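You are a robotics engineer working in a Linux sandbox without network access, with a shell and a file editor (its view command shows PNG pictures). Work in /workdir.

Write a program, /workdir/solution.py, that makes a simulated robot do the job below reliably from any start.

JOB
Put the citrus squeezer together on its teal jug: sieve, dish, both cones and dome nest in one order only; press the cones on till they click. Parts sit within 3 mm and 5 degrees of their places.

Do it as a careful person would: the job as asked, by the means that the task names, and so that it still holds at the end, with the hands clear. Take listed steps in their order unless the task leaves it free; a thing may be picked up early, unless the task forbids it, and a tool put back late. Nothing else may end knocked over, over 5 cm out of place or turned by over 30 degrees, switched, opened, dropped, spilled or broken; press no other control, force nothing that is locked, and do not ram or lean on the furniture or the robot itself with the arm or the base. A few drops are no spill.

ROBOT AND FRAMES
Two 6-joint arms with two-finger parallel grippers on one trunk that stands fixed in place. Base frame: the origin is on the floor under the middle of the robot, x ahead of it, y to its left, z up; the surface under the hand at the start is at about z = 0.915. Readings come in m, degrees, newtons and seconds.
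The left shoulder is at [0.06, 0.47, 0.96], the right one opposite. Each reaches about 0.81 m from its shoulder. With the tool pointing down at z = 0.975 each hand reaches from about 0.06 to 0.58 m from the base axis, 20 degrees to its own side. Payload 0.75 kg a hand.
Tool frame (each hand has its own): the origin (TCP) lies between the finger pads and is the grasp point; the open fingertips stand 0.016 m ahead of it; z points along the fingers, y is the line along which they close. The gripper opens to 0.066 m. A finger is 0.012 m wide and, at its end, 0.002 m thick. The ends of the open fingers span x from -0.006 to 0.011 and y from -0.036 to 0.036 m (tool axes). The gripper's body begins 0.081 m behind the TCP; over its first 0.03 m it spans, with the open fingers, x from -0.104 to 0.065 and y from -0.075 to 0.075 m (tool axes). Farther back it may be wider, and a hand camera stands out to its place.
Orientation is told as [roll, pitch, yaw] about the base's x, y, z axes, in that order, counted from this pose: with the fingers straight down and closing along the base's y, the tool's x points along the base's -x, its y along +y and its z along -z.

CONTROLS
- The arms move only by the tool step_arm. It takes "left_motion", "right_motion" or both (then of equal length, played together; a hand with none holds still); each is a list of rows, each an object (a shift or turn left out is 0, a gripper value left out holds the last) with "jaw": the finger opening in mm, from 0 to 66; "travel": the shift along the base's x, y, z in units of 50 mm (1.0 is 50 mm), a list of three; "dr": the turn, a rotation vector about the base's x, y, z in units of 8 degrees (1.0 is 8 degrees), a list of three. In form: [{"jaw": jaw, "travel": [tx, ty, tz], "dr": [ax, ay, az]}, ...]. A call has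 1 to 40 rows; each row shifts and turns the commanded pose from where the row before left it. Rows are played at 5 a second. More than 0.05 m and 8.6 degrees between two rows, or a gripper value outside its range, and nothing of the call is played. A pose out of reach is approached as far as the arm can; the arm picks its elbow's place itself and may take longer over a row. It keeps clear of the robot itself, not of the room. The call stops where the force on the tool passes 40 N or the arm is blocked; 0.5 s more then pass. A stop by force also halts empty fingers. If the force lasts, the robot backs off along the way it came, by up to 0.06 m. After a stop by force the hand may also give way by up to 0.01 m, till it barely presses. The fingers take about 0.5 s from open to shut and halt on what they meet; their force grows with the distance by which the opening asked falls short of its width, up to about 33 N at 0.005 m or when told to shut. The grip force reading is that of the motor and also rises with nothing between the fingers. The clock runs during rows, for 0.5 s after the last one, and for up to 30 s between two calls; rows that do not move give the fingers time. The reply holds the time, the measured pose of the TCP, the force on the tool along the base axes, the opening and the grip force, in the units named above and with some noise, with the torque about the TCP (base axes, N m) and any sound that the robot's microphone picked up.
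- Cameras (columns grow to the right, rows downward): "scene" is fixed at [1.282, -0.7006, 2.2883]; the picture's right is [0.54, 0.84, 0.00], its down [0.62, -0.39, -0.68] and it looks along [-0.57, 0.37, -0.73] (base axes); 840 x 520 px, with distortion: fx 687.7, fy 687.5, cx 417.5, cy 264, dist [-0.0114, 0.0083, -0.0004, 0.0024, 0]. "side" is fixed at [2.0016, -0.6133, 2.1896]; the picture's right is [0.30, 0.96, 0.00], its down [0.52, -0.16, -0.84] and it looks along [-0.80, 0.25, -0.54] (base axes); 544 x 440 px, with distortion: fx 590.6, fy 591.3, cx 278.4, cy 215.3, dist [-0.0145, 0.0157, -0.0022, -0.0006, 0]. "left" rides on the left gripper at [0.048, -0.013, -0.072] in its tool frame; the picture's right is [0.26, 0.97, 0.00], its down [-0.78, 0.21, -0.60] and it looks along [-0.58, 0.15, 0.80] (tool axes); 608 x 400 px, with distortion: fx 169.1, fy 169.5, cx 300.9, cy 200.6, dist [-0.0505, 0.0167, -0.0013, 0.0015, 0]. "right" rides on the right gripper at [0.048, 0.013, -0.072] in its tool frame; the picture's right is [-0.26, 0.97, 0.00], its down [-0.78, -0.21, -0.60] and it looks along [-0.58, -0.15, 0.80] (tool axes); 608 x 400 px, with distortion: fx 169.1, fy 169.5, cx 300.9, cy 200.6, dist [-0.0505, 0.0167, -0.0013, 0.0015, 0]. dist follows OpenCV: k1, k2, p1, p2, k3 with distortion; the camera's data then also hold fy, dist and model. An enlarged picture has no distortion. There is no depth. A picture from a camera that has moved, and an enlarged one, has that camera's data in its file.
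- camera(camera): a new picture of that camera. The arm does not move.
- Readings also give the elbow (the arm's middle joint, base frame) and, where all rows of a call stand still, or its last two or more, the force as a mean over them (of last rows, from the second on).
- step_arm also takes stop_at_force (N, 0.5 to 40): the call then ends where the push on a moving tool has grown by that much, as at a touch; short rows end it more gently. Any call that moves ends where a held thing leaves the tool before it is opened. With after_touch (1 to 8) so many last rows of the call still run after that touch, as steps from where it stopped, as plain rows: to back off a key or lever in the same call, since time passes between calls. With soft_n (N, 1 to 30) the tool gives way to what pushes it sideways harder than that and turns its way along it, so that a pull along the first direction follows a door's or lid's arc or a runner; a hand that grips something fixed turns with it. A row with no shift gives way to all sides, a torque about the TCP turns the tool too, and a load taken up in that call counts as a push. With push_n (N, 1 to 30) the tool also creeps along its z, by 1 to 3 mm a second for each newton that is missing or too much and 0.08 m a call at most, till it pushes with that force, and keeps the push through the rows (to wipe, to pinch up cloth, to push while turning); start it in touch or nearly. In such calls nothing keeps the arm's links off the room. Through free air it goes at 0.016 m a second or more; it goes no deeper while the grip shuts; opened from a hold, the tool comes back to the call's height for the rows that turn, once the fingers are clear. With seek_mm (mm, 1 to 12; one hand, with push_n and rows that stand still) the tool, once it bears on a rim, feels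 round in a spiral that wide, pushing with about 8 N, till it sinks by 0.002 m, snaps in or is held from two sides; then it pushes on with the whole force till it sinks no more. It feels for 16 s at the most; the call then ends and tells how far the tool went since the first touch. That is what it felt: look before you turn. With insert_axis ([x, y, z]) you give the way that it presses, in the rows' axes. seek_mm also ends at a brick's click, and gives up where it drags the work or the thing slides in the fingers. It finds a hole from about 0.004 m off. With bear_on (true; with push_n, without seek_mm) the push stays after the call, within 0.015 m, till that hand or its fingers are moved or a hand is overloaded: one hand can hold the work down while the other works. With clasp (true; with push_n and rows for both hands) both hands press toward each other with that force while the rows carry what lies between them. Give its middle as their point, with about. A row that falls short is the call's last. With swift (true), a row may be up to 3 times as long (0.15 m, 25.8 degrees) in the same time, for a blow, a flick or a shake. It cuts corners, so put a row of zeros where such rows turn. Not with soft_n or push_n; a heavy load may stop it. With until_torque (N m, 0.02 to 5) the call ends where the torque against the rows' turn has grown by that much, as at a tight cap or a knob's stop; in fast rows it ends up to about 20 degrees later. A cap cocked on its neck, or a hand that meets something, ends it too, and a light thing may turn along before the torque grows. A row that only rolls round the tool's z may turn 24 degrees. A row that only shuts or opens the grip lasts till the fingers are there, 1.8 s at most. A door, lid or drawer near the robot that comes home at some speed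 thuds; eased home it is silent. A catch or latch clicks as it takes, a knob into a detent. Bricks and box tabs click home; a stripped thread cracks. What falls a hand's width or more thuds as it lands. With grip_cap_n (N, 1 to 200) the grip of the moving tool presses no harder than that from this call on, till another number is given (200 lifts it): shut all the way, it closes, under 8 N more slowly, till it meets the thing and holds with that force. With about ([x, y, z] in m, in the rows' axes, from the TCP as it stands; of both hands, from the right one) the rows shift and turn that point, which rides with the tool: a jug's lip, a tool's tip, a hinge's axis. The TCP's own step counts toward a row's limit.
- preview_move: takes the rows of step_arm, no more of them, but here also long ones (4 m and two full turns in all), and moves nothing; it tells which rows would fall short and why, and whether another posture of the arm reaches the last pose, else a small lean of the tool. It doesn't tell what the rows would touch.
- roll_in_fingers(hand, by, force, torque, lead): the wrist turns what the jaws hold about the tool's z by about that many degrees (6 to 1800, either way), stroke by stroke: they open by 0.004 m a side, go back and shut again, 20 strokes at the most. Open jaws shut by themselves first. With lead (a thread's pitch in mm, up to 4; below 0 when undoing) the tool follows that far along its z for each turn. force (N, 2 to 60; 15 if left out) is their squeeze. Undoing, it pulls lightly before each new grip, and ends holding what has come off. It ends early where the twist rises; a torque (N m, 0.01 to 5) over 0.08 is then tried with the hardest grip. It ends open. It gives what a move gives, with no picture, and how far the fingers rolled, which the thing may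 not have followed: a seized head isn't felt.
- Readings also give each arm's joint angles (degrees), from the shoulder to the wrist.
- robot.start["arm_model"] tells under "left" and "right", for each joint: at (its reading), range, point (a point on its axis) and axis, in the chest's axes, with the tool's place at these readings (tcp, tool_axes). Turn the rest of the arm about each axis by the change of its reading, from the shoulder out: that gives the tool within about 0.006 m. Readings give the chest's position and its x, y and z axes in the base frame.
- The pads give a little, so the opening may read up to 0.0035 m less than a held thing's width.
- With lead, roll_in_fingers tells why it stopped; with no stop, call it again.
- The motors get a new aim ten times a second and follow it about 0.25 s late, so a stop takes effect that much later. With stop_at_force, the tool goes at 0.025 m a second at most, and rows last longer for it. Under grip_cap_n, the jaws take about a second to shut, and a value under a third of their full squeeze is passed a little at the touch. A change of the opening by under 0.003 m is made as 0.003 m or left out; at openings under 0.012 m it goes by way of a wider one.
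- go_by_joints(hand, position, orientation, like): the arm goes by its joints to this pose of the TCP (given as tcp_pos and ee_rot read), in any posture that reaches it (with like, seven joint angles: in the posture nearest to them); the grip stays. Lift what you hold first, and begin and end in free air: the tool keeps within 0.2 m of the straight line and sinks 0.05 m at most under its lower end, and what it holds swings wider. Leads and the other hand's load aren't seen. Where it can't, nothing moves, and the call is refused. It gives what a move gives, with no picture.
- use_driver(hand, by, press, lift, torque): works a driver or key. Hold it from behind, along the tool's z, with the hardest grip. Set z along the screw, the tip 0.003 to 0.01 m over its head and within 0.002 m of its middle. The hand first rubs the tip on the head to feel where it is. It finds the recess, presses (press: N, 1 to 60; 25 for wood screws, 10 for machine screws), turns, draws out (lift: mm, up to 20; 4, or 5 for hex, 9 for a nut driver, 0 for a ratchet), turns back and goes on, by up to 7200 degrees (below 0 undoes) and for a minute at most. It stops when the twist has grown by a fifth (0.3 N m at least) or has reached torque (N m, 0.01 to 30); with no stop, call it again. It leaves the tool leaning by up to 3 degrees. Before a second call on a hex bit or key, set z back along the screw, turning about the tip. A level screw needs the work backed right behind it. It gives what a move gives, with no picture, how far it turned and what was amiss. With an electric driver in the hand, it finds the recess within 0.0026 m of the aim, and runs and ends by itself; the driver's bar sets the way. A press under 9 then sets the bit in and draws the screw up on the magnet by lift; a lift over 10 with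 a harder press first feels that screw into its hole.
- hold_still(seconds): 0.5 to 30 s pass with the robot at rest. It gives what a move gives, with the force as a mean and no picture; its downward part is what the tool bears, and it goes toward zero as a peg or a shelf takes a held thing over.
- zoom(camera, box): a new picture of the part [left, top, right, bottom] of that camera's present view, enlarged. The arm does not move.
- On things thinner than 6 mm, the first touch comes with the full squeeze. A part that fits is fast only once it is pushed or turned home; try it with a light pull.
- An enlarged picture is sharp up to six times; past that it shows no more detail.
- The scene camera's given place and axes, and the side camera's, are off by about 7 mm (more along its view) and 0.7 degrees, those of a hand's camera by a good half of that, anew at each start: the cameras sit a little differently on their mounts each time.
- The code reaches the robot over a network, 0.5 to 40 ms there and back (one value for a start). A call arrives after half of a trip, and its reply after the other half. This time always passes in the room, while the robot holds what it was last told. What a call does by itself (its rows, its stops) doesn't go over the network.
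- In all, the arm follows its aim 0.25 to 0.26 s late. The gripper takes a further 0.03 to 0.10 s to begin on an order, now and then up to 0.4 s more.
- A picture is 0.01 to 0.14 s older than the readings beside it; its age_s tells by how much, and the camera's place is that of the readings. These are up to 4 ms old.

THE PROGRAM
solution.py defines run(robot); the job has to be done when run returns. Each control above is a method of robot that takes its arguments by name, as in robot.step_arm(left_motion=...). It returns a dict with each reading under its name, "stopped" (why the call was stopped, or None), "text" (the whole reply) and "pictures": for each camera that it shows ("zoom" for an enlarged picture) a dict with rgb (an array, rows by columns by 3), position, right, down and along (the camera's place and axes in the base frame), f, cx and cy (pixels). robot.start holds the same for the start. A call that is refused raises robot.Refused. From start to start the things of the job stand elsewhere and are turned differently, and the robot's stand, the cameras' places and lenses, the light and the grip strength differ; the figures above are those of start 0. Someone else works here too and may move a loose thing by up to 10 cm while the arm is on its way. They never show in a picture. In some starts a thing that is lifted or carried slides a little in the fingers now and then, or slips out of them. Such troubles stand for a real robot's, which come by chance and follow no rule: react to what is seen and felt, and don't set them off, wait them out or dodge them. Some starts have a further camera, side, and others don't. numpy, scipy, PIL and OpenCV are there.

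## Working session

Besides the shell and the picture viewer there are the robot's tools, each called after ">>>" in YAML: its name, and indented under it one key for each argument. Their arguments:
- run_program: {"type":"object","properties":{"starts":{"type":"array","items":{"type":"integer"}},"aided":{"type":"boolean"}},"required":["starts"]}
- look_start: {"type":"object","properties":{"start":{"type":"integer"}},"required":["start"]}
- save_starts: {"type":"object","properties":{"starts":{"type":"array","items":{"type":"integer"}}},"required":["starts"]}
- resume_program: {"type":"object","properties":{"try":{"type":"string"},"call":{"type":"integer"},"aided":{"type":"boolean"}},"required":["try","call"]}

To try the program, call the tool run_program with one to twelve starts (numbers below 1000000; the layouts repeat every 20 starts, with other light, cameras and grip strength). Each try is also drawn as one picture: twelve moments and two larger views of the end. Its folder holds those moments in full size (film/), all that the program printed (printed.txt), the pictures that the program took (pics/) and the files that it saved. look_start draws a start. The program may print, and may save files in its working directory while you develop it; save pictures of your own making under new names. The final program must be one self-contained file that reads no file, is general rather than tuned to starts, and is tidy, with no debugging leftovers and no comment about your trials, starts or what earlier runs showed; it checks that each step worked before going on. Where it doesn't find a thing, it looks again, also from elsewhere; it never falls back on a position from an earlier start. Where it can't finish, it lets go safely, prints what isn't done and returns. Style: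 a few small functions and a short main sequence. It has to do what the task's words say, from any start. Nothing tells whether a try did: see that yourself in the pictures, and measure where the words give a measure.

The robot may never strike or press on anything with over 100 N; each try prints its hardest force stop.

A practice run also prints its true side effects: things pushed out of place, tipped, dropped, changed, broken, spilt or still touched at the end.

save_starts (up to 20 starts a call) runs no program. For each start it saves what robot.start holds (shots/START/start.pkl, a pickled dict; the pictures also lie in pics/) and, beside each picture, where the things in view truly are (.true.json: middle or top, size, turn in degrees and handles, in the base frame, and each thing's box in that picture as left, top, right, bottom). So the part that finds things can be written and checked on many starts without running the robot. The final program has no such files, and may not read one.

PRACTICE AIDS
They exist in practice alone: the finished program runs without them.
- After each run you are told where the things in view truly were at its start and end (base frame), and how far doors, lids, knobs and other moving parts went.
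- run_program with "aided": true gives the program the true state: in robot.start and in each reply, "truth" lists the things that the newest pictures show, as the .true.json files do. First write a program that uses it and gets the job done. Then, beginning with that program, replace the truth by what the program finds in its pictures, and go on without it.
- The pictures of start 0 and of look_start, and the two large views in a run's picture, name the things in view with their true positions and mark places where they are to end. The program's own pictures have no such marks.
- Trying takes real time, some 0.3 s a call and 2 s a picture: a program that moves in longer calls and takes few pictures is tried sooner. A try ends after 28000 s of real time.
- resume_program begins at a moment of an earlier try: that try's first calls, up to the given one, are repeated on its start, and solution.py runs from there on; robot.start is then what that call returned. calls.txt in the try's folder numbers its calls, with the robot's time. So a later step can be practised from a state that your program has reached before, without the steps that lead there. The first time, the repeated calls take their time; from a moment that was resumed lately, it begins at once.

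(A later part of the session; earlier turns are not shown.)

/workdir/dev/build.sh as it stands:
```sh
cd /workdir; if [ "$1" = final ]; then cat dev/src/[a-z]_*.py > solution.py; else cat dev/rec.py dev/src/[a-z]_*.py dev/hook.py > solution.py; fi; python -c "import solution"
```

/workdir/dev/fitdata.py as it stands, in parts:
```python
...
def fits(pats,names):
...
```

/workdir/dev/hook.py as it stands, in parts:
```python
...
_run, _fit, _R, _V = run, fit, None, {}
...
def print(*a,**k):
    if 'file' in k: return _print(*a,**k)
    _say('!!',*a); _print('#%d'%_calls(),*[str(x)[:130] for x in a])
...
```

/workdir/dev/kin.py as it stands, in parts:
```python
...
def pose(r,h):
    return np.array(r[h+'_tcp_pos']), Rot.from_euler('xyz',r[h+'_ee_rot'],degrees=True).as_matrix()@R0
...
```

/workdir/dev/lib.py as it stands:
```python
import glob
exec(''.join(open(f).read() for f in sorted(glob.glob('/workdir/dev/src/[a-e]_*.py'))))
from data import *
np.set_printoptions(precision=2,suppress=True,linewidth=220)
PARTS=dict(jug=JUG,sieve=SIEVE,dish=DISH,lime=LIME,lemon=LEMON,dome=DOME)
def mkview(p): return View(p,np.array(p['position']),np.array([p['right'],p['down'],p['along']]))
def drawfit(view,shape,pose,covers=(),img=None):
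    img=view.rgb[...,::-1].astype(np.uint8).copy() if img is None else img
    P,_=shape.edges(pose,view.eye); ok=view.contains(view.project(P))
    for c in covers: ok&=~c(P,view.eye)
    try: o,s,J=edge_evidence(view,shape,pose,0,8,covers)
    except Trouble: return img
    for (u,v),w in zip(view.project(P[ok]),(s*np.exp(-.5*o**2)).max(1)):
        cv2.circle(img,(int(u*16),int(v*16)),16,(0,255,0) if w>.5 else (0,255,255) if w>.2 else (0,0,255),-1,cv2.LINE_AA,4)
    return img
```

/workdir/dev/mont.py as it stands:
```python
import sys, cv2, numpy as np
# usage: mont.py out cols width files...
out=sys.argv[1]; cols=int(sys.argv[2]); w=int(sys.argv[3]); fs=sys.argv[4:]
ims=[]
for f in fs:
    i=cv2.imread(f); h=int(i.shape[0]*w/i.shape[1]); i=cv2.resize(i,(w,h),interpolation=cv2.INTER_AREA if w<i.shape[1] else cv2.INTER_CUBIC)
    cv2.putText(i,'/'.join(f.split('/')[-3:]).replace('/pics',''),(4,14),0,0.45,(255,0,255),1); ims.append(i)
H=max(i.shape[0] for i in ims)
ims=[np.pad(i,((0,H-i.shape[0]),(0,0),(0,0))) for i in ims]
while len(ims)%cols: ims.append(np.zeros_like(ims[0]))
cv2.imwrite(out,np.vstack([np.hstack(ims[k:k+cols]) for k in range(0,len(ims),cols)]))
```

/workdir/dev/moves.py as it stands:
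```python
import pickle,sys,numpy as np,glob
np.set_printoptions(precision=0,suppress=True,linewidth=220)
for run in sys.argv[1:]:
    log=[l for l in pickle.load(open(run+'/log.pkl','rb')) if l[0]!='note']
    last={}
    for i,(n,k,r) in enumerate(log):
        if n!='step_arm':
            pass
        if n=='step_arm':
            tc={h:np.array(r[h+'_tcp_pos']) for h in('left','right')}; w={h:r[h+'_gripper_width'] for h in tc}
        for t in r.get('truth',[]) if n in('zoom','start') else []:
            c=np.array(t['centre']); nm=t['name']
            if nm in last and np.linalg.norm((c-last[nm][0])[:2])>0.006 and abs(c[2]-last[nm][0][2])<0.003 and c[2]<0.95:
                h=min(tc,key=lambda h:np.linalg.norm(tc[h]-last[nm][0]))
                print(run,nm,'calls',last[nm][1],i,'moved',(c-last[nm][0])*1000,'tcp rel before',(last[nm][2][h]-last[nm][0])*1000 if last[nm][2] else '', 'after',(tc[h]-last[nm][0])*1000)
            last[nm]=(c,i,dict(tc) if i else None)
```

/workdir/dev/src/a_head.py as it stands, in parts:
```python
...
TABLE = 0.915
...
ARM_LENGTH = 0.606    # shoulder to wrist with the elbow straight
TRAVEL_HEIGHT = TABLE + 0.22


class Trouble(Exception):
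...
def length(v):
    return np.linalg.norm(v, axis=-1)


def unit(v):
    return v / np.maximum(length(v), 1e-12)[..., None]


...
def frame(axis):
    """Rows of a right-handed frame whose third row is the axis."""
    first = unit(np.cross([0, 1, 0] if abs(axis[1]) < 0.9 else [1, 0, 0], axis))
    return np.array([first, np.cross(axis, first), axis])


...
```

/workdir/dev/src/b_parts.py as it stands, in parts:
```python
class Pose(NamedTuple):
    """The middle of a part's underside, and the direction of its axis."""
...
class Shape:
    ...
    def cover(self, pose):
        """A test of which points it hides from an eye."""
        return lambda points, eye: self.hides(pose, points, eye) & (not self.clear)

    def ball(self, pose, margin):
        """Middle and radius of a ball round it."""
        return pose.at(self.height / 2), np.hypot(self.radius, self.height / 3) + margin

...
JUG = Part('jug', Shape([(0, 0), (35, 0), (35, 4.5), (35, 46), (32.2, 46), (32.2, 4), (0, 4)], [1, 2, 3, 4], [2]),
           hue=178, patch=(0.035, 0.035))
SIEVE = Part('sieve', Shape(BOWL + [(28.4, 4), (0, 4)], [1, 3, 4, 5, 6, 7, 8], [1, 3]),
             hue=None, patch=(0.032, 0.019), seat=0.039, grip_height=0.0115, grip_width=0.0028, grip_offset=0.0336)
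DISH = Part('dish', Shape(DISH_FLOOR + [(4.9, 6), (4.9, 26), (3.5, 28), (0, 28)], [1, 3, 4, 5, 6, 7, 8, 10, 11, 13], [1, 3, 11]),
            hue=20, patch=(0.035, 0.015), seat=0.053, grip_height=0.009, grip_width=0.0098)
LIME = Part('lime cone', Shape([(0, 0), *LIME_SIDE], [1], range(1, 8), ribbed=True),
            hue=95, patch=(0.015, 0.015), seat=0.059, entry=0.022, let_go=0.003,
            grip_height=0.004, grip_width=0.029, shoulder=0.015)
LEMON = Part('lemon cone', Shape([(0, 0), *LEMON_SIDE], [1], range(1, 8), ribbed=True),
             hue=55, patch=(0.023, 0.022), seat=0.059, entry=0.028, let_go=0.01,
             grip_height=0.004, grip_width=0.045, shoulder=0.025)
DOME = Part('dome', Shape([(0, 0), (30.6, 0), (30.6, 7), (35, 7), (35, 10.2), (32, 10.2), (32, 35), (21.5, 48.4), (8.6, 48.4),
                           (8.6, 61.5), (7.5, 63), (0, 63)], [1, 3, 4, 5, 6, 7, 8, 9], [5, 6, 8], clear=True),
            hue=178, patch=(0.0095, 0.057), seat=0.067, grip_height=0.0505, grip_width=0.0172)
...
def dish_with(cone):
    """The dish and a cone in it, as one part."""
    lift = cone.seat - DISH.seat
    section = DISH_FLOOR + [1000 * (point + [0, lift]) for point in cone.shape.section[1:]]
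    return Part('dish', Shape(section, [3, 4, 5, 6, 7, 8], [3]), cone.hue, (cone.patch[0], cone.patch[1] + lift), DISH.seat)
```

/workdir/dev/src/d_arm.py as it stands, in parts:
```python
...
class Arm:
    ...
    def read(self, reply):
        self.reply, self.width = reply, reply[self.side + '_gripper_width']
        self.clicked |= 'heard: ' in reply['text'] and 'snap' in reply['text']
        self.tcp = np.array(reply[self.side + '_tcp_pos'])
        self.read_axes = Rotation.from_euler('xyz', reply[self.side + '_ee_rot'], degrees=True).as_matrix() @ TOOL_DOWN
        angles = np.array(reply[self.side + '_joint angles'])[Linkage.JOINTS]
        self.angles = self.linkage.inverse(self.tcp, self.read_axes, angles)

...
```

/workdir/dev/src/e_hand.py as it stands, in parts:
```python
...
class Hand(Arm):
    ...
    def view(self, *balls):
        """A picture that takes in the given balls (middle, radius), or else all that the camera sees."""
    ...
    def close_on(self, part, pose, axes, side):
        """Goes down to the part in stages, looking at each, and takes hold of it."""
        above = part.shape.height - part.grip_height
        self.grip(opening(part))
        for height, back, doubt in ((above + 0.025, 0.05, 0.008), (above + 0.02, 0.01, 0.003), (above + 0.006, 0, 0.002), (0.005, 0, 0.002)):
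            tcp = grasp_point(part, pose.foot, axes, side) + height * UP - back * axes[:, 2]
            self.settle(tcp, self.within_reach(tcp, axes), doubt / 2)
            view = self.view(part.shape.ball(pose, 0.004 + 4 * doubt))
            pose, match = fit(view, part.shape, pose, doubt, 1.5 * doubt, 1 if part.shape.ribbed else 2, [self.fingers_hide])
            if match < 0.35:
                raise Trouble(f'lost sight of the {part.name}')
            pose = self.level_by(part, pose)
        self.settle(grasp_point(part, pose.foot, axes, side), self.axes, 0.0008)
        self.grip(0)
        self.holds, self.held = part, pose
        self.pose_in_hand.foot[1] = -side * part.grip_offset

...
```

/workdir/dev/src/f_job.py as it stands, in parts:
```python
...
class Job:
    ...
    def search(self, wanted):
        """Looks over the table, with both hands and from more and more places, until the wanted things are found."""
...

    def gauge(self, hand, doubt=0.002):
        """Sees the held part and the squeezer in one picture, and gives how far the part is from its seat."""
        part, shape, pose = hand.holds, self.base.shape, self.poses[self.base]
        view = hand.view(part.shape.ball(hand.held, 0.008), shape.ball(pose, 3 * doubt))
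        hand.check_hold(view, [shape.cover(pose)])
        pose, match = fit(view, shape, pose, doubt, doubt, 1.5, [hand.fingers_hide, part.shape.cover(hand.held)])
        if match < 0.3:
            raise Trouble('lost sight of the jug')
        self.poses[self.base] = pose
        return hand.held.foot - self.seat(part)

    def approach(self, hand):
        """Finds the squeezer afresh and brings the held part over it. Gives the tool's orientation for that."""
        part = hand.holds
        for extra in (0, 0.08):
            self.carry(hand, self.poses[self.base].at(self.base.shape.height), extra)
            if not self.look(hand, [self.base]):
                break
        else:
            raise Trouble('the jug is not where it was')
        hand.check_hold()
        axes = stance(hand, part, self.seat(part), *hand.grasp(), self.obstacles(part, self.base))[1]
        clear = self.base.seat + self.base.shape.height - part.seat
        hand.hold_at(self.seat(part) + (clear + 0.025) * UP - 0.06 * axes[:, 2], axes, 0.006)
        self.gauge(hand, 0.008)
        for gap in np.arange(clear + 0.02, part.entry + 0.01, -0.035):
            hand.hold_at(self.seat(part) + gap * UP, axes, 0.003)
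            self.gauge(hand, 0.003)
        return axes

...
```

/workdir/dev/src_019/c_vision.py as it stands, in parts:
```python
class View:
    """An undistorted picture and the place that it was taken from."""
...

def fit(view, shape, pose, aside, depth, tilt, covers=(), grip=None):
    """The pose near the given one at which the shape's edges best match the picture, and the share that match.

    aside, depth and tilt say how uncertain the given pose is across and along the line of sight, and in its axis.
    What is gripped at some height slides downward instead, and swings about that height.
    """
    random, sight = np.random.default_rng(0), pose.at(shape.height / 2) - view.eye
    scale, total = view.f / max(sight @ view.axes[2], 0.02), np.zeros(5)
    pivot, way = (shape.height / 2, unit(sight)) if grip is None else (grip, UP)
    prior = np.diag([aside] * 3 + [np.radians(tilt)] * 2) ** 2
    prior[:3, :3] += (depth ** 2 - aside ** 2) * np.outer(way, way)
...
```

>>> run_program:
  starts: [17,44,45,47,48,49,50,51,52,53,54,55]
  aided: true

```text
start 17: the program ran to its end; ended at 340 s after 370 calls; force stops 0; side effects: none; picture: runs/021_start17/film.png
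truly, at the start (base frame, m): teal squeezer jug middle [0.432, 0.09, 0.938], turned -110.0 degrees; white pulp sieve middle [0.483, -0.077, 0.925], turned -105.0 degrees; orange pip dish middle [0.329, 0.036, 0.929], turned -180.0 degrees; clear dome middle [0.393, -0.268, 0.946], turned 116.0 degrees; green lime cone middle [0.441, -0.153, 0.932], turned -97.0 degrees; yellow lemon cone middle [0.354, 0.218, 0.94], turned -116.0 degrees; lemon middle [0.671, -0.119, 0.98], turned -48.0 degrees; juicer reamer middle [0.667, 0.073, 0.978], turned -100.0 degrees; shot glass middle [0.665, 0.3, 0.953], turned -70.0 degrees; juicer bowl middle [0.666, 0.073, 0.938], turned -100.0 degrees; lemon middle [0.678, -0.177, 0.955], turned -73.0 degrees; shot glass middle [0.66, 0.371, 0.953], turned -70.0 degrees; lemon bowl middle [0.682, -0.176, 0.957], turned -77.0 degrees
truly, at the end (base frame, m): teal squeezer jug middle [0.434, 0.091, 0.938], turned -110.0 degrees; white pulp sieve middle [0.434, 0.092, 0.964], turned -65.0 degrees; orange pip dish middle [0.434, 0.091, 0.982], turned -170.0 degrees; clear dome middle [0.433, 0.091, 1.013], turned 139.0 degrees; green lime cone middle [0.434, 0.091, 0.991], turned -27.0 degrees; yellow lemon cone middle [0.434, 0.091, 0.999], turned -121.0 degrees; lemon flesh middle [0.633, -0.548, 0.958], slid to 0.0 (shut 0.0, open 0.02); lemon half middle [0.633, -0.548, 0.94], turned -90.0 degrees; measuring cup middle [0.661, 0.578, 0.958], turned 68.0 degrees; shot glass middle [0.66, 0.371, 0.953], turned -70.0 degrees; lemon plate middle [0.65, -0.595, 0.925], turned -90.0 degrees
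truly, parts that move: lemon flesh slides from 0 (shut) to 20 (open) mm: 0 at the start, 0 to 0 on the way, 0 at the end
#137 With the lime cone: lost sight of the lime cone.
#158 With the lime cone: lost sight of the lime cone.

start 44: the program ran to its end; ended at 373 s after 414 calls; force stops 0; side effects: none; picture: runs/021_start44/film.png
truly, at the start (base frame, m): teal squeezer jug middle [0.451, -0.214, 0.938], turned -117.0 degrees; white pulp sieve middle [0.519, -0.05, 0.925], turned -62.0 degrees; orange pip dish middle [0.407, 0.192, 0.929], turned 1.0 degrees; clear dome middle [0.511, 0.242, 0.946], turned 50.0 degrees; green lime cone middle [0.407, -0.105, 0.932], turned -16.0 degrees; yellow lemon cone middle [0.414, -0.03, 0.94], turned 141.0 degrees
truly, at the end (base frame, m): teal squeezer jug middle [0.451, -0.214, 0.938], turned -117.0 degrees; white pulp sieve middle [0.451, -0.213, 0.964], turned -55.0 degrees; orange pip dish middle [0.451, -0.213, 0.982], turned -41.0 degrees; clear dome middle [0.45, -0.213, 1.013], turned -7.0 degrees; green lime cone middle [0.451, -0.213, 0.991], turned -12.0 degrees; yellow lemon cone middle [0.451, -0.213, 0.999], turned 123.0 degrees; lemon flesh middle [0.683, -0.498, 0.958], slid to 0.0 (shut 0.0, open 0.02); lemon half middle [0.683, -0.498, 0.94], turned -90.0 degrees
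truly, parts that move: lemon flesh slides from 0 (shut) to 20 (open) mm: 0 at the start, 0 to 0 on the way, 0 at the end

start 45: the program ran to its end; ended at 421 s after 431 calls; force stops 0; side effects: none; picture: runs/021_start45/film.png
truly, at the start (base frame, m): teal squeezer jug middle [0.333, -0.158, 0.938], turned -19.0 degrees; white pulp sieve middle [0.458, -0.11, 0.925], turned 114.0 degrees; orange pip dish middle [0.486, 0.1, 0.929], turned -47.0 degrees; clear dome middle [0.337, -0.024, 0.946], turned -101.0 degrees; green lime cone middle [0.455, 0.211, 0.932], turned -177.0 degrees; yellow lemon cone middle [0.384, 0.08, 0.94], turned -115.0 degrees; lemon middle [0.671, -0.119, 0.98], turned -48.0 degrees
truly, at the end (base frame, m): teal squeezer jug middle [0.333, -0.158, 0.938], turned -19.0 degrees; white pulp sieve middle [0.333, -0.158, 0.964], turned 117.0 degrees; orange pip dish middle [0.333, -0.157, 0.982], turned -79.0 degrees; clear dome middle [0.333, -0.157, 1.013], turned -64.0 degrees; green lime cone middle [0.333, -0.157, 0.991], turned 101.0 degrees; yellow lemon cone middle [0.333, -0.157, 0.999], turned 156.0 degrees; lemon flesh middle [0.633, -0.548, 0.958], slid to 0.0 (shut 0.0, open 0.02); lemon half middle [0.633, -0.548, 0.94], turned -90.0 degrees; measuring cup middle [0.661, 0.578, 0.958], turned 68.0 degrees; shot glass middle [0.66, 0.371, 0.953], turned -70.0 degrees; lemon plate middle [0.65, -0.595, 0.925], turned -90.0 degrees
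truly, parts that move: lemon flesh slides from 0 (shut) to 20 (open) mm: 0 at the start, 0 to 0 on the way, 0 at the end
#74 With the dish: lost sight of the dish.

start 47: the program ran to its end; ended at 311 s after 346 calls; force stops 0; side effects: none; picture: runs/021_start47/film.png
truly, at the start (base frame, m): teal squeezer jug middle [0.358, 0.189, 0.938], turned 153.0 degrees; white pulp sieve middle [0.369, -0.078, 0.925], turned -18.0 degrees; orange pip dish middle [0.571, 0.224, 0.929], turned -65.0 degrees; clear dome middle [0.4, 0.054, 0.946], turned -28.0 degrees; green lime cone middle [0.487, 0.109, 0.932], turned 164.0 degrees; yellow lemon cone middle [0.482, -0.058, 0.94], turned 113.0 degrees; lemon flesh middle [0.683, -0.498, 0.958], slid to 0.0 (shut 0.0, open 0.02); lemon half middle [0.683, -0.498, 0.94], turned -90.0 degrees
truly, at the end (base frame, m): teal squeezer jug middle [0.359, 0.188, 0.938], turned 153.0 degrees; white pulp sieve middle [0.359, 0.187, 0.964], turned -11.0 degrees; orange pip dish middle [0.359, 0.186, 0.982], turned -87.0 degrees; clear dome middle [0.359, 0.187, 1.013], turned -70.0 degrees; green lime cone middle [0.359, 0.186, 0.991], turned -143.0 degrees; yellow lemon cone middle [0.359, 0.186, 0.999], turned 81.0 degrees; lemon flesh middle [0.683, -0.498, 0.958], slid to 0.0 (shut 0.0, open 0.02); lemon half middle [0.683, -0.498, 0.94], turned -90.0 degrees
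truly, parts that move: lemon flesh slides from 0 (shut) to 20 (open) mm: 0 at the start, 0 to 0 on the way, 0 at the end
#323 slide dome [-0.9  1.2 -3.4] 1 deg
#325 slide dome [ 1.2 -0.9 -3.6] 0 deg

start 48: the program ran to its end; ended at 419 s after 456 calls; force stops 0; side effects: none; picture: runs/021_start48/film.png
truly, at the start (base frame, m): teal squeezer jug middle [0.486, -0.069, 0.938], turned 107.0 degrees; white pulp sieve middle [0.448, -0.249, 0.925], turned -74.0 degrees; orange pip dish middle [0.456, 0.083, 0.929], turned -43.0 degrees; clear dome middle [0.342, -0.051, 0.946], turned -140.0 degrees; green lime cone middle [0.31, -0.171, 0.932], turned -72.0 degrees; yellow lemon cone middle [0.361, 0.12, 0.94], turned 115.0 degrees; lemon middle [0.671, -0.12, 0.98], turned -48.0 degrees; lemon middle [0.678, -0.177, 0.955], turned -73.0 degrees; lemon bowl middle [0.682, -0.176, 0.957], turned -77.0 degrees; lemon middle [0.695, -0.23, 0.978], turned -80.0 degrees; juicer reamer middle [0.667, 0.073, 0.978], turned -100.0 degrees; juicer bowl middle [0.666, 0.073, 0.938], turned -100.0 degrees
truly, at the end (base frame, m): teal squeezer jug middle [0.487, -0.07, 0.938], turned 108.0 degrees; white pulp sieve middle [0.488, -0.07, 0.964], turned -63.0 degrees; orange pip dish middle [0.488, -0.071, 0.982], turned -59.0 degrees; clear dome middle [0.488, -0.071, 1.013], turned -154.0 degrees; green lime cone middle [0.488, -0.071, 0.991], turned -82.0 degrees; yellow lemon cone middle [0.488, -0.071, 0.999], turned 90.0 degrees; lemon flesh middle [0.633, -0.548, 0.958], slid to 0.0 (shut 0.0, open 0.02); lemon half middle [0.633, -0.548, 0.94], turned -90.0 degrees; measuring cup middle [0.661, 0.578, 0.958], turned 68.0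 degrees; shot glass middle [0.66, 0.371, 0.953], turned -70.0 degrees; lemon plate middle [0.65, -0.595, 0.925], turned -90.0 degrees
truly, parts that move: lemon flesh slides from 0 (shut) to 20 (open) mm: 0 at the start, 0 to 0 on the way, 0 at the end

start 49: the program ran to its end; ended at 336 s after 386 calls; force stops 0; side effects: none; picture: runs/021_start49/film.png
truly, at the start (base frame, m): teal squeezer jug middle [0.475, 0.102, 0.938], turned -53.0 degrees; white pulp sieve middle [0.551, -0.017, 0.925], turned 180.0 degrees; orange pip dish middle [0.482, 0.276, 0.929], turned 161.0 degrees; clear dome middle [0.347, 0.072, 0.946], turned -36.0 degrees; green lime cone middle [0.414, -0.141, 0.932], turned -171.0 degrees; yellow lemon cone middle [0.379, 0.206, 0.94], turned -63.0 degrees; juicer reamer middle [0.717, 0.173, 0.978], turned -100.0 degrees
truly, at the end (base frame, m): teal squeezer jug middle [0.475, 0.102, 0.938], turned -53.0 degrees; white pulp sieve middle [0.474, 0.102, 0.964], turned -166.0 degrees; orange pip dish middle [0.474, 0.102, 0.982], turned 132.0 degrees; clear dome middle [0.474, 0.102, 1.013], turned -25.0 degrees; green lime cone middle [0.474, 0.102, 0.991], turned -160.0 degrees; yellow lemon cone middle [0.474, 0.102, 0.999], turned -58.0 degrees; lemon flesh middle [0.683, -0.448, 0.958], slid to 0.0 (shut 0.0, open 0.02); lemon half middle [0.683, -0.448, 0.94], turned -90.0 degrees
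truly, parts that move: lemon flesh slides from 0 (shut) to 20 (open) mm: 0 at the start, 0 to 0 on the way, 0 at the end
#136 With the dish: lost sight of the dish.

start 50: the program ran to its end; ended at 306 s after 342 calls; force stops 0; side effects: none; picture: runs/021_start50/film.png
truly, at the start (base frame, m): teal squeezer jug middle [0.369, -0.154, 0.938], turned -75.0 degrees; white pulp sieve middle [0.486, -0.226, 0.925], turned 161.0 degrees; orange pip dish middle [0.465, 0.103, 0.929], turned 149.0 degrees; clear dome middle [0.331, 0.001, 0.946], turned -69.0 degrees; green lime cone middle [0.464, -0.112, 0.932], turned 165.0 degrees; yellow lemon cone middle [0.518, -0.022, 0.94], turned -22.0 degrees; lemon middle [0.671, -0.219, 0.98], turned -48.0 degrees; lemon middle [0.678, -0.277, 0.955], turned -73.0 degrees; juicer reamer middle [0.667, -0.027, 0.978], turned -100.0 degrees; shot glass middle [0.665, 0.2, 0.953], turned -70.0 degrees; lemon bowl middle [0.682, -0.276, 0.957], turned -77.0 degrees
truly, at the end (base frame, m): teal squeezer jug middle [0.37, -0.154, 0.938], turned -75.0 degrees; white pulp sieve middle [0.37, -0.154, 0.964], turned -179.0 degrees; orange pip dish middle [0.371, -0.153, 0.982], turned 90.0 degrees; clear dome middle [0.371, -0.153, 1.013], turned -69.0 degrees; green lime cone middle [0.371, -0.153, 0.991], turned 110.0 degrees; yellow lemon cone middle [0.371, -0.153, 0.999], turned -22.0 degrees; measuring cup middle [0.661, 0.478, 0.958], turned 68.0 degrees; lemon flesh middle [0.633, -0.648, 0.958], slid to 0.0 (shut 0.0, open 0.02); lemon half middle [0.633, -0.648, 0.94], turned -90.0 degrees
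truly, parts that move: lemon flesh slides from 0 (shut) to 20 (open) mm: 0 at the start, 0 to 0 on the way, 0 at the end

start 51: the program ran to its end; ended at 314 s after 345 calls; force stops 0; side effects: none; picture: runs/021_start51/film.png
truly, at the start (base frame, m): teal squeezer jug middle [0.479, -0.183, 0.938], turned -37.0 degrees; white pulp sieve middle [0.463, -0.319, 0.925], turned 8.0 degrees; orange pip dish middle [0.496, 0.113, 0.929], turned -124.0 degrees; clear dome middle [0.359, -0.164, 0.946], turned 33.0 degrees; green lime cone middle [0.47, -0.054, 0.932], turned -4.0 degrees; yellow lemon cone middle [0.349, -0.277, 0.94], turned -85.0 degrees; lemon middle [0.671, -0.22, 0.98], turned -48.0 degrees; lemon middle [0.678, -0.277, 0.955], turned -73.0 degrees; shot glass middle [0.665, 0.2, 0.953], turned -70.0 degrees; lemon bowl middle [0.682, -0.276, 0.957], turned -77.0 degrees; juicer reamer middle [0.667, -0.027, 0.978], turned -100.0 degrees
truly, at the end (base frame, m): teal squeezer jug middle [0.479, -0.184, 0.938], turned -37.0 degrees; white pulp sieve middle [0.48, -0.185, 0.964], turned 25.0 degrees; orange pip dish middle [0.48, -0.185, 0.982], turned -165.0 degrees; clear dome middle [0.479, -0.185, 1.013], turned 21.0 degrees; green lime cone middle [0.48, -0.185, 0.991], turned 46.0 degrees; yellow lemon cone middle [0.48, -0.185, 0.999], turned -81.0 degrees; measuring cup middle [0.661, 0.478, 0.958], turned 68.0 degrees; lemon flesh middle [0.633, -0.648, 0.958], slid to 0.0 (shut 0.0, open 0.02); lemon half middle [0.633, -0.648, 0.94], turned -90.0 degrees
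truly, parts that move: lemon flesh slides from 0 (shut) to 20 (open) mm: 0 at the start, 0 to 0 on the way, 0 at the end

start 52: the program ran to its end; ended at 299 s after 345 calls; force stops 0; side effects: none; picture: runs/021_start52/film.png
truly, at the start (base frame, m): teal squeezer jug middle [0.332, 0.098, 0.938], turned 108.0 degrees; white pulp sieve middle [0.494, -0.152, 0.925], turned 83.0 degrees; orange pip dish middle [0.441, -0.003, 0.929], turned 52.0 degrees; clear dome middle [0.494, 0.211, 0.946], turned -100.0 degrees; green lime cone middle [0.415, -0.148, 0.932], turned -147.0 degrees; yellow lemon cone middle [0.424, 0.313, 0.94], turned 77.0 degrees; juicer reamer middle [0.667, 0.173, 0.978], turned -100.0 degrees; juicer bowl middle [0.666, 0.173, 0.938], turned -100.0 degrees; lemon middle [0.671, -0.02, 0.98], turned -48.0 degrees; lemon middle [0.678, -0.077, 0.955], turned -73.0 degrees
truly, at the end (base frame, m): teal squeezer jug middle [0.332, 0.098, 0.938], turned 108.0 degrees; white pulp sieve middle [0.332, 0.098, 0.964], turned 121.0 degrees; orange pip dish middle [0.331, 0.098, 0.982], turned 65.0 degrees; clear dome middle [0.331, 0.097, 1.013], turned -123.0 degrees; green lime cone middle [0.331, 0.098, 0.991], turned -126.0 degrees; yellow lemon cone middle [0.331, 0.098, 0.999], turned 46.0 degrees; lemon flesh middle [0.633, -0.448, 0.958], slid to 0.0 (shut 0.0, open 0.02); lemon half middle [0.633, -0.448, 0.94], turned -90.0 degrees; shot glass middle [0.66, 0.471, 0.953], turned -70.0 degrees; lemon plate middle [0.65, -0.495, 0.925], turned -90.0 degrees; shot glass middle [0.665, 0.4, 0.953], turned -70.0 degrees
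truly, parts that move: lemon flesh slides from 0 (shut) to 20 (open) mm: 0 at the start, 0 to 0 on the way, 0 at the end
#135 With the lime cone: lost sight of the lime cone.

start 53: the program ran to its end; ended at 334 s after 361 calls; force stops 0; side effects: none; picture: runs/021_start53/film.png
truly, at the start (base frame, m): teal squeezer jug middle [0.435, -0.048, 0.938], turned -61.0 degrees; white pulp sieve middle [0.509, -0.185, 0.925], turned -86.0 degrees; orange pip dish middle [0.451, 0.153, 0.929], turned 109.0 degrees; clear dome middle [0.311, 0.097, 0.946], turned -137.0 degrees; green lime cone middle [0.399, -0.195, 0.932], turned 158.0 degrees; yellow lemon cone middle [0.529, 0.049, 0.94], turned 178.0 degrees; juicer reamer middle [0.667, 0.073, 0.978], turned -100.0 degrees; lemon middle [0.671, -0.12, 0.98], turned -48.0 degrees; juicer bowl middle [0.666, 0.073, 0.938], turned -100.0 degrees
truly, at the end (base frame, m): teal squeezer jug middle [0.435, -0.049, 0.938], turned -60.0 degrees; white pulp sieve middle [0.435, -0.049, 0.964], turned -75.0 degrees; orange pip dish middle [0.435, -0.049, 0.982], turned 96.0 degrees; clear dome middle [0.435, -0.048, 1.013], turned -155.0 degrees; green lime cone middle [0.435, -0.049, 0.991], turned 166.0 degrees; yellow lemon cone middle [0.435, -0.049, 0.999], turned -165.0 degrees; lemon flesh middle [0.633, -0.548, 0.958], slid to 0.0 (shut 0.0, open 0.02); lemon half middle [0.633, -0.548, 0.94], turned -90.0 degrees; measuring cup middle [0.661, 0.578, 0.958], turned 68.0 degrees; shot glass middle [0.66, 0.371, 0.953], turned -70.0 degrees; lemon plate middle [0.65, -0.595, 0.925], turned -90.0 degrees
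truly, parts that move: lemon flesh slides from 0 (shut) to 20 (open) mm: 0 at the start, 0 to 0 on the way, 0 at the end
#208 With the lemon cone: lost sight of the lemon cone.

start 54: the program ran to its end; ended at 253 s after 286 calls; force stops 0; side effects: none; picture: runs/021_start54/film.png
truly, at the start (base frame, m): teal squeezer jug middle [0.377, 0.247, 0.938], turned 18.0 degrees; white pulp sieve middle [0.473, -0.002, 0.925], turned -133.0 degrees; orange pip dish middle [0.512, 0.256, 0.929], turned -137.0 degrees; clear dome middle [0.338, 0.125, 0.946], turned -138.0 degrees; green lime cone middle [0.386, -0.058, 0.932], turned 176.0 degrees; yellow lemon cone middle [0.396, -0.125, 0.94], turned 164.0 degrees; lemon flesh middle [0.633, -0.448, 0.958], slid to 0.0 (shut 0.0, open 0.02); lemon half middle [0.633, -0.448, 0.94], turned -90.0 degrees; lemon plate middle [0.65, -0.495, 0.925], turned -90.0 degrees
truly, at the end (base frame, m): teal squeezer jug middle [0.378, 0.247, 0.938], turned 18.0 degrees; white pulp sieve middle [0.378, 0.247, 0.964], turned -116.0 degrees; orange pip dish middle [0.378, 0.247, 0.982], turned -115.0 degrees; clear dome middle [0.378, 0.247, 1.013], turned -137.0 degrees; green lime cone middle [0.378, 0.247, 0.991], turned -159.0 degrees; yellow lemon cone middle [0.378, 0.247, 0.999], turned -168.0 degrees; lemon flesh middle [0.633, -0.448, 0.958], slid to 0.0 (shut 0.0, open 0.02); lemon half middle [0.633, -0.448, 0.94], turned -90.0 degrees; shot glass middle [0.66, 0.471, 0.953], turned -70.0 degrees; shot glass middle [0.665, 0.4, 0.953], turned -70.0 degrees; lemon plate middle [0.65, -0.495, 0.925], turned -90.0 degrees
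truly, parts that move: lemon flesh slides from 0 (shut) to 20 (open) mm: 0 at the start, 0 to 0 on the way, 0 at the end
#46 slide sieve [ 1.6 -2.4  1.4] 1 deg

start 55: the program ran to its end; ended at 449 s after 473 calls; force stops 0; side effects: none; picture: runs/021_start55/film.png
truly, at the start (base frame, m): teal squeezer jug middle [0.426, -0.188, 0.938], turned -172.0 degrees; white pulp sieve middle [0.314, -0.171, 0.925], turned 47.0 degrees; orange pip dish middle [0.418, 0.185, 0.929], turned -92.0 degrees; clear dome middle [0.427, 0.004, 0.946], turned 120.0 degrees; green lime cone middle [0.301, 0.176, 0.932], turned 122.0 degrees; yellow lemon cone middle [0.392, 0.311, 0.94], turned 118.0 degrees; juicer reamer middle [0.667, 0.123, 0.978], turned -100.0 degrees; lemon middle [0.671, -0.07, 0.98], turned -48.0 degrees; juicer bowl middle [0.666, 0.123, 0.938], turned -100.0 degrees; lemon middle [0.678, -0.127, 0.955], turned -73.0 degrees
truly, at the end (base frame, m): teal squeezer jug middle [0.427, -0.187, 0.938], turned -172.0 degrees; white pulp sieve middle [0.427, -0.187, 0.964], turned 28.0 degrees; orange pip dish middle [0.427, -0.186, 0.982], turned -95.0 degrees; clear dome middle [0.427, -0.186, 1.013], turned 106.0 degrees; green lime cone middle [0.427, -0.186, 0.991], turned 96.0 degrees; yellow lemon cone middle [0.427, -0.186, 0.999], turned 157.0 degrees; lemon flesh middle [0.633, -0.498, 0.958], slid to 0.0 (shut 0.0, open 0.02); lemon half middle [0.633, -0.498, 0.94], turned -90.0 degrees; shot glass middle [0.66, 0.421, 0.953], turned -70.0 degrees; lemon plate middle [0.65, -0.545, 0.925], turned -90.0 degrees; measuring cup middle [0.661, 0.628, 0.958], turned 68.0 degrees; shot glass middle [0.665,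 0.35, 0.953], turned -70.0 degrees
truly, parts that move: lemon flesh slides from 0 (shut) to 20 (open) mm: 0 at the start, 0 to 0 on the way, 0 at the end
#32 With the sieve: lost sight of the sieve.
```

```bash
cd /workdir; python dev/moves.py runs/021_start* | cut -c1-150; awk '/pick lime/{f=1} f' runs/021_start17/fits.txt | grep -v dome | head -24 | cut -c1-150; K=$(grep -B1 '!! With' runs/021_start17/fits.txt | grep '^\[' | sed -E 's/\[([0-9]+) .*/\1/'); F=""; for k in $K; do F="$F $(printf 'runs/021_start17/fit_%03d.jpg runs/021_start17/fit_%03d.jpg' $((k-1)) $k)"; done; python dev/mont.py /tmp/m.png 2 600 $F
```

```text
runs/021_start45 orange pip dish calls 69 71 moved [ -1. -26.   0.] tcp rel before [-18.  17. 102.] after [-5.  5. 57.]
runs/021_start45 orange pip dish calls 71 74 moved [ -1. -40.   0.] tcp rel before [-4. 32. 57.] after [-1. 21. 35.]
runs/021_start49 orange pip dish calls 133 136 moved [29. 63.  0.] tcp rel before [-19.   9. 102.] after [-6.  4. 61.]
runs/021_start52 green lime cone calls 132 135 moved [-67. -25.   0.] tcp rel before [-26. -19. 104.] after [-7. -5. 63.]
runs/021_start53 yellow lemon cone calls 205 208 moved [ 30. -50.   0.] tcp rel before [-20.  17. 114.] after [-3.  7. 74.]
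runs/021_start55 white pulp sieve calls 28 32 moved [21. 55.  0.] tcp rel before [-35.   8. 102.] after [-28.  17.  57.]
#128 pick lime cone right (np.float64(99.69695391856283), 40, 1)
[57 call 133] lemon cone 0.24 [389.  217.3 903.1] [  1.   23.3 -11.9] [-0.5 -0. ] 15
[58 call 134] lime cone 0.83 [ 446.4 -150.5  918.3] [0.4 1.5 3.3] [-0.7  0.9] 15
[59 call 137] lime cone 0.28 [ 436.2 -140.   922.1] [-10.2  10.4   3.7] [0.2 0.2] 12
#137 !! With the lime cone: lost sight of the lime cone.
[63 call 145] lime cone 0.54 [ 441.8 -157.4  915. ] [  7.8 -21.4   0. ] [-0.3  0.1] 15
[67 call 150] dish 0.58 [433.3  88.  968.4] [ 9.3 -2.   0.4] [-0.2  0.1] 15
#150 pick lime cone right (np.float64(99.72044769098417), 40, 1)
[69 call 154] lemon cone 0.07 [373.9 183.8 909.2] [-8.1 -2.2 -5.8] [-0.1  0. ] 15
[70 call 155] lime cone 0.89 [ 447.2 -149.7  918.2] [1.2 2.3 3.2] [-0.8  0.6] 15
[71 call 158] lime cone 0.29 [ 440.3 -142.1  912.5] [-6.9  7.7 -5.7] [0.2 0.3] 12
#158 !! With the lime cone: lost sight of the lime cone.
[75 call 166] lime cone 0.57 [ 441.  -156.4  914.1] [  7.  -18.4  -0.9] [-0.4 -0. ] 15
[79 call 171] dish 0.57 [432.5  88.4 968.1] [ 8.5 -3.6  0.1] [-0. -0.] 15
#171 pick lime cone right (np.float64(98.08060080136798), 40, 1)
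[81 call 175] lemon cone 0.07 [375.9 181.7 908.9] [-8.1 -2.3 -6.1] [-0.1  0. ] 15
[82 call 176] lime cone 0.88 [ 447.  -150.2  917.7] [ 1.  -0.2  2.7] [-0.9  0.6] 15
[83 call 180] lime cone 0.76 [ 436.5 -140.4  914.6] [-10.5   9.8  -3.1] [-0.7 -0.5] 12
[84 call 184] lime cone 0.68 [ 434.6 -140.   915.1] [-1.9  0.4  0.5] [-0.8 -1. ] 4.5
[85 call 187] lime cone 0.65 [ 433.4 -139.9  914.1] [-1.2  0.1 -0.9] [-0.4 -1.2] 3
[86 call 190] lime cone 0.65 [ 432.3 -140.3  913.5] [-1.1 -0.5 -0.7] [ 0.3 -1.9] 3
[87 call 196] lime cone 0.63 [ 433.3 -139.8  939.8] [ 1.1 -0.6  1.9] [1.6 0.4] 1
[87 call 196] lime cone 0.62 [ 433.2 -139.9  939.8] [ 1.1 -0.6  1.8] [1.9 0.4] 5
#196  picked 0.0285 [ 6.9 -0.2 20.4] [40.7  1. ]
```

View /tmp/m.png

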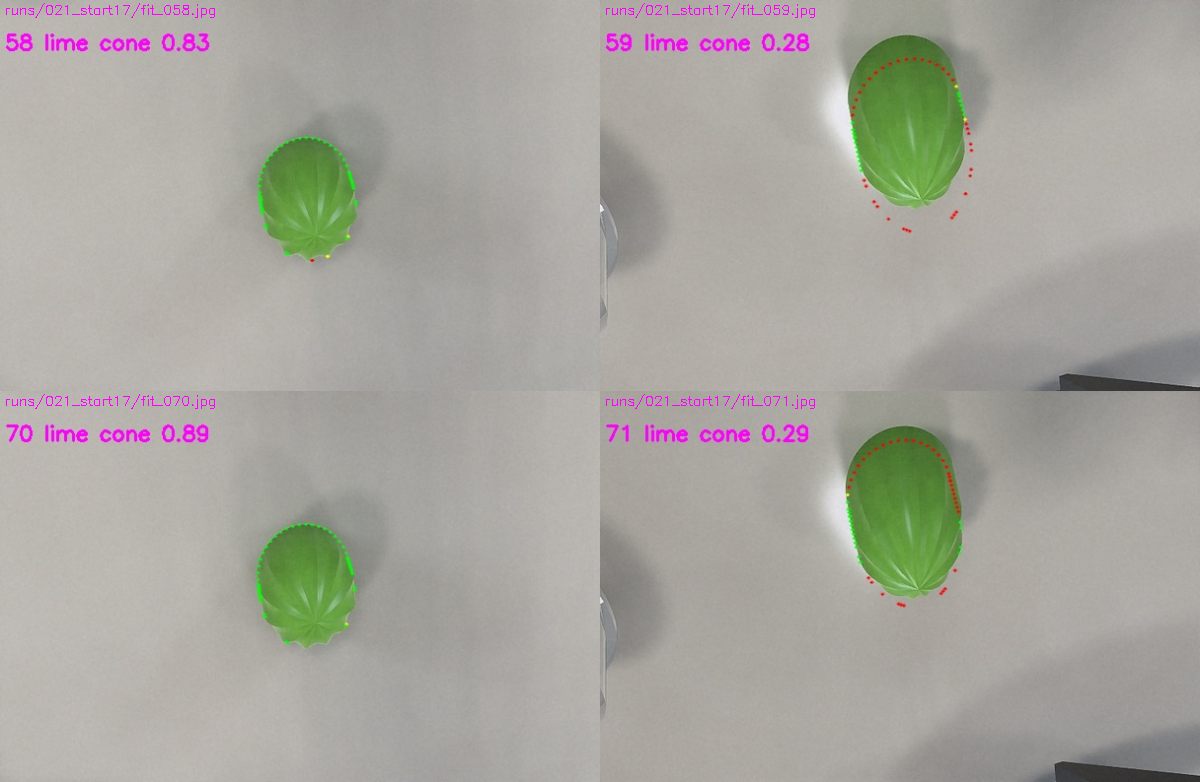

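```bash
cd /workdir/dev; cat >> src/c_vision.py <<'E'
def seek(view, shape, pose, aside, depth, tilt, covers=()):
    """Like fit, for a pose that may be far off: it sets out from several places round the given one."""
    around = frame(unit(pose.foot - view.eye))[:2]
    starts = [pose.foot, *(pose.foot + 2.5 * aside * around), *(pose.foot - 2.5 * aside * around)]
    best = max((fit(view, shape, Pose(foot, pose.axis), aside, depth, tilt, covers) for foot in starts), key=lambda found: found[1])
    return max(best, fit(view, shape, Pose(best[0].foot, pose.axis), aside / 2, depth / 2, tilt, covers), key=lambda found: found[1])


E
cat > t7.py <<'E'
from fitdata import *
import sys,collections,time
rng=np.random.default_rng(1)
SH={'jug':JUG.shape,'sieve':SIEVE.shape,'dish':DISH.shape,'lime cone':LIME.shape,'lemon cone':LEMON.shape,'dome':DOME.shape,'dish+lime':dish_with(LIME).shape,'dish+lemon':dish_with(LEMON).shape}
mode=sys.argv[1]
R=collections.defaultdict(list);T=collections.Counter();M=[]
for d in fits(['021_start*'],list(SH)):
    if d['match']<.45 or d['args'][:2]!={'pick':(0.008,0.012),'gauge':(0.008,0.008)}[mode]: continue
    v=View(d['pic'],d['eye'],d['axes']); sh=SH[d['name']]; true=Pose(*d['pose']); cov=[d['hand'].fingers_hide]; M.append(d['match'])
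    if mode=='gauge': o=d['other']; cov.append(SH[o['name']].cover(Pose(*o['pose'])))
    for off in (0.003,0.016,0.025):
        a=rng.uniform(0,6.28); p=Pose(true.foot+off*unit(np.array([np.cos(a),np.sin(a),rng.normal()*.35])))
        for f,doubt in ((fit,0.008),(seek,0.005)):
            t=time.time(); q,m=f(v,sh,p,doubt,0.01,(1 if sh.ribbed else 2) if mode=='pick' else 1.5,cov); T[f.__name__]+=time.time()-t
            R[(off,f.__name__)].append((length(q.foot-true.foot)*1000,m,d['name']))
print(mode,T,np.percentile(M,[0,10,50]))
for k,v in R.items():
    bad=[(round(e,1),round(m,2),n) for e,m,n in v if e>3]
    print(k,len(v),'bad',len(bad),'of these accepted',[(float(e),float(m),n) for e,m,n in bad if m>.3][:12])
E
(python t7.py pick > /tmp/a.txt & python t7.py gauge > /tmp/b.txt; wait); cat /tmp/a.txt /tmp/b.txt
```

```text
pick Counter({'seek': 296.0589532852173, 'fit': 52.810033321380615}) [0.6  0.68 0.81]
(0.003, 'fit') 77 bad 0 of these accepted []
(0.003, 'seek') 77 bad 0 of these accepted []
(0.016, 'fit') 77 bad 0 of these accepted []
(0.016, 'seek') 77 bad 0 of these accepted []
(0.025, 'fit') 77 bad 15 of these accepted []
(0.025, 'seek') 77 bad 1 of these accepted []
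gauge Counter({'seek': 288.36762142181396, 'fit': 48.974929094314575}) [0.47 0.53 0.72]
(0.003, 'fit') 57 bad 0 of these accepted []
(0.003, 'seek') 57 bad 0 of these accepted []
(0.016, 'fit') 57 bad 2 of these accepted [(21.2, 0.34, 'jug')]
(0.016, 'seek') 57 bad 0 of these accepted []
(0.025, 'fit') 57 bad 14 of these accepted [(6.7, 0.59, 'jug'), (19.4, 0.38, 'jug'), (26.5, 0.38, 'jug'), (15.1, 0.33, 'jug'), (16.7, 0.34, 'jug'), (12.5, 0.44, 'dish+lemon'), (19.7, 0.32, 'jug'), (34.0, 0.39, 'jug'), (17.6, 0.44, 'jug'), (24.7, 0.37, 'jug')]
(0.025, 'seek') 57 bad 4 of these accepted [(28.0, 0.48, 'jug'), (34.0, 0.39, 'jug'), (14.2, 0.36, 'dish+lemon')]
```

```bash
cd /workdir; python - <<'E'
def sub(f,a,b):
    s=open(f).read(); assert s.count(a)==1,(f,a,s.count(a)); open(f,'w').write(s.replace(a,b))
A,B,C,D,H,J=['dev/src/'+n for n in('a_head.py','b_parts.py','c_vision.py','d_arm.py','e_hand.py','f_job.py')]
s=open(C).read(); s=s[:s.index('def seek(')]+'''def seek(view, shape, pose, doubt, tilt, covers):
    """Like fit, but where the doubt is great it sets out from several places round the given one."""
    found = [fit(view, shape, pose, doubt, 1.5 * doubt, tilt, covers)]
    if doubt >= WIDE:
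        around = 2.5 * doubt * frame(unit(pose.foot - view.eye))[:2]
        found += [fit(view, shape, Pose(pose.foot + step), doubt, 2 * doubt, tilt, covers) for step in (*around, *-around)]
        best = max(found, key=lambda result: result[1])[0]
        found.append(fit(view, shape, Pose(best.foot), doubt / 2, doubt, tilt, covers))
    return max(found, key=lambda result: result[1])


'''
open(C,'w').write(s)
sub(A,"TRAVEL_HEIGHT = TABLE + 0.22\n","TRAVEL_HEIGHT = TABLE + 0.22\nWIDE, NEAR, FINE = 0.005, 0.003, 0.002      # doubt about a place after a long, a short and a very short move\n")
sub(H,"((above + 0.025, 0.05, 0.008), (above + 0.02, 0.01, 0.003), (above + 0.006, 0, 0.002), (0.005, 0, 0.002)):","((above + 0.025, 0.05, WIDE), (above + 0.02, 0.01, NEAR), (above + 0.006, 0, FINE), (0.005, 0, FINE)):")
sub(H,"0.004 + 4 * doubt))","6 * doubt))")
sub(H,"fit(view, part.shape, pose, doubt, 1.5 * doubt, 1 if part.shape.ribbed else 2, [self.fingers_hide])","seek(view, part.shape, pose, doubt, 1 if part.shape.ribbed else 2, [self.fingers_hide])")
sub(J,"def gauge(self, hand, doubt=0.002):","def gauge(self, hand, doubt=FINE):")
sub(J,"shape.ball(pose, 3 * doubt))","shape.ball(pose, 5 * doubt))")
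sub(J,"fit(view, shape, pose, doubt, doubt, 1.5, [hand","seek(view, shape, pose, doubt, 1.5, [hand")
sub(J,"self.gauge(hand, 0.008)","self.gauge(hand, WIDE)")
sub(J,"self.gauge(hand, 0.003)","self.gauge(hand, NEAR)")
# hook: log only the outcome of seek
s=open('dev/hook.py').read()
s=s.replace("""def fit(view, shape, pose, aside, depth, tilt, covers=(), grip=None):
    out=_fit(view, shape, pose, aside, depth, tilt, covers, grip)
""","""_seek=seek
def seek(view, shape, pose, doubt, tilt, covers):
    global fit
    keep,fit=fit,_fit
    try: out=_seek(view, shape, pose, doubt, tilt, covers)
    finally: fit=keep
    return fit(view, shape, pose, doubt, 1.5*doubt, tilt, covers, None, out)
def fit(view, shape, pose, aside, depth, tilt, covers=(), grip=None, out=None):
    out=out or _fit(view, shape, pose, aside, depth, tilt, covers, grip)
""")
open('dev/hook.py','w').write(s)
E
sh dev/build.sh; cat > dev/summ.py <<'E'
"""gauge error vs truth, extra attempts etc."""
import re,sys,glob,numpy as np,collections
np.set_printoptions(precision=1,suppress=True,linewidth=200)
E=collections.defaultdict(list)
for run in sorted(glob.glob(sys.argv[1])):
    L=open(run+'/fits.txt').read().split('\n'); n=collections.Counter()
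    for l in L:
        m=re.search(r'(gauge|seated) (.*?) \[(.*?)\].* true \[(.*?)\]',l)
        if m:
            a,b=(np.array(m[i].split(),float) for i in(3,4)); n[m[2]]+=1
            if a[2]<40: E[(m[1],m[2])].append((np.linalg.norm((a-b)[:2]),abs(a-b)[2],run[5:],l.split()[0]))
    print(run[5:],dict(n),'picks',sum(' pick ' in l for l in L),[re.search(r'press (\w+).*max (\d+)',l).groups() for l in L if ' press ' in l])
for k,v in E.items():
    e=np.array([x[:2] for x in v]); print(k,len(v),'xy',np.percentile(e[:,0],[50,95,100]),'z',np.percentile(e[:,1],[50,95,100]),v[e.sum(1).argmax()][2:])
E
python dev/summ.py 'runs/02[01]_start*'
```

```text
020_start15 {'sieve': 5, 'dish': 5, 'lime cone': 4, 'lemon cone': 4, 'dome': 6} picks 8 [('True', '23'), ('True', '25')]
020_start16 {'sieve': 6, 'dish': 5, 'lime cone': 5, 'lemon cone': 4, 'dome': 6} picks 5 [('True', '27'), ('True', '23')]
020_start17 {'sieve': 8, 'dish': 5} picks 8 []
020_start18 {'sieve': 8, 'dish': 6, 'lime cone': 4, 'lemon cone': 5, 'dome': 9} picks 6 [('True', '19'), ('True', '25')]
020_start19 {'sieve': 5, 'dish': 5, 'lime cone': 4, 'lemon cone': 4, 'dome': 6} picks 6 [('True', '21'), ('True', '24')]
020_start25 {'sieve': 6, 'dish': 7, 'lime cone': 5, 'lemon cone': 5, 'dome': 6} picks 8 [('True', '20'), ('True', '18')]
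020_start28 {'sieve': 5, 'dish': 5, 'lime cone': 4, 'lemon cone': 5, 'dome': 8} picks 6 [('True', '24'), ('True', '20')]
020_start29 {'sieve': 6, 'dish': 7, 'lime cone': 5, 'lemon cone': 4, 'dome': 8} picks 6 [('True', '20'), ('True', '21')]
020_start41 {'sieve': 8, 'dish': 5, 'lime cone': 4, 'lemon cone': 5, 'dome': 6} picks 5 [('True', '23'), ('True', '28')]
020_start42 {'sieve': 5, 'dish': 5, 'lime cone': 4, 'lemon cone': 4, 'dome': 6} picks 5 [('True', '21'), ('True', '18')]
020_start43 {'sieve': 6, 'dish': 5, 'lime cone': 6, 'lemon cone': 4, 'dome': 6} picks 5 [('True', '18'), ('True', '22')]
020_start46 {'sieve': 5, 'dish': 6, 'lime cone': 4, 'lemon cone': 5, 'dome': 6} picks 7 [('True', '19'), ('True', '26')]
021_start17 {'sieve': 7, 'dish': 6, 'lime cone': 5, 'lemon cone': 5, 'dome': 8} picks 7 [('True', '23'), ('True', '29')]
021_start44 {'sieve': 6, 'dish': 7, 'lime cone': 5, 'lemon cone': 6, 'dome': 7} picks 7 [('True', '23'), ('True', '23')]
021_start45 {'sieve': 6, 'dish': 7, 'lime cone': 5, 'lemon cone': 5, 'dome': 7} picks 8 [('True', '22'), ('True', '20')]
021_start47 {'sieve': 7, 'dish': 6, 'lime cone': 5, 'lemon cone': 5, 'dome': 7} picks 6 [('True', '20'), ('True', '27')]
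021_start48 {'sieve': 6, 'dish': 7, 'lime cone': 5, 'lemon cone': 8, 'dome': 9} picks 7 [('True', '21'), ('True', '22')]
021_start49 {'sieve': 6, 'dish': 6, 'lime cone': 5, 'lemon cone': 5, 'dome': 7} picks 7 [('True', '20'), ('True', '23')]
021_start50 {'sieve': 7, 'dish': 6, 'lime cone': 6, 'lemon cone': 5, 'dome': 8} picks 6 [('True', '17'), ('True', '22')]
021_start51 {'sieve': 6, 'dish': 6, 'lime cone': 5, 'lemon cone': 5, 'dome': 7} picks 6 [('True', '21'), ('True', '22')]
021_start52 {'sieve': 6, 'dish': 6, 'lime cone': 5, 'lemon cone': 5, 'dome': 7} picks 6 [('True', '18'), ('True', '25')]
021_start53 {'sieve': 6, 'dish': 6, 'lime cone': 5, 'lemon cone': 6, 'dome': 7} picks 6 [('True', '20'), ('True', '24')]
021_start54 {'sieve': 6, 'dish': 6, 'lime cone': 5, 'lemon cone': 5, 'dome': 7} picks 5 [('True', '19'), ('True', '23')]
021_start55 {'sieve': 7, 'dish': 6, 'lime cone': 5, 'lemon cone': 8, 'dome': 7} picks 8 [('True', '19'), ('True', '23')]
('gauge', 'sieve') 113 xy [0.7 1.3 2.7] z [0.7 1.7 5.9] ('020_start19', '#79')
('seated', 'sieve') 24 xy [0.6 1.4 1.5] z [1.3 1.7 1.8] ('021_start49', '#126')
('gauge', 'dish') 105 xy [0.6 1.2 1.9] z [0.4 0.9 1.5] ('021_start53', '#105')
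('seated', 'dish') 24 xy [0.5 1.  1. ] z [0.3 0.9 1. ] ('021_start45', '#144')
('gauge', 'lime cone') 79 xy [0.9 1.8 3.2] z [0.8 1.6 1.9] ('021_start48', '#227')
('gauge', 'lemon cone') 82 xy [0.7 1.6 2.4] z [0.3 0.8 2.5] ('020_start18', '#283')
('gauge', 'dome') 103 xy [0.7 1.3 1.8] z [0.3 0.9 1.8] ('021_start45', '#414')
('seated', 'dome') 23 xy [0.5 1.3 1.3] z [0.5 0.8 1.2] ('020_start25', '#436')
```

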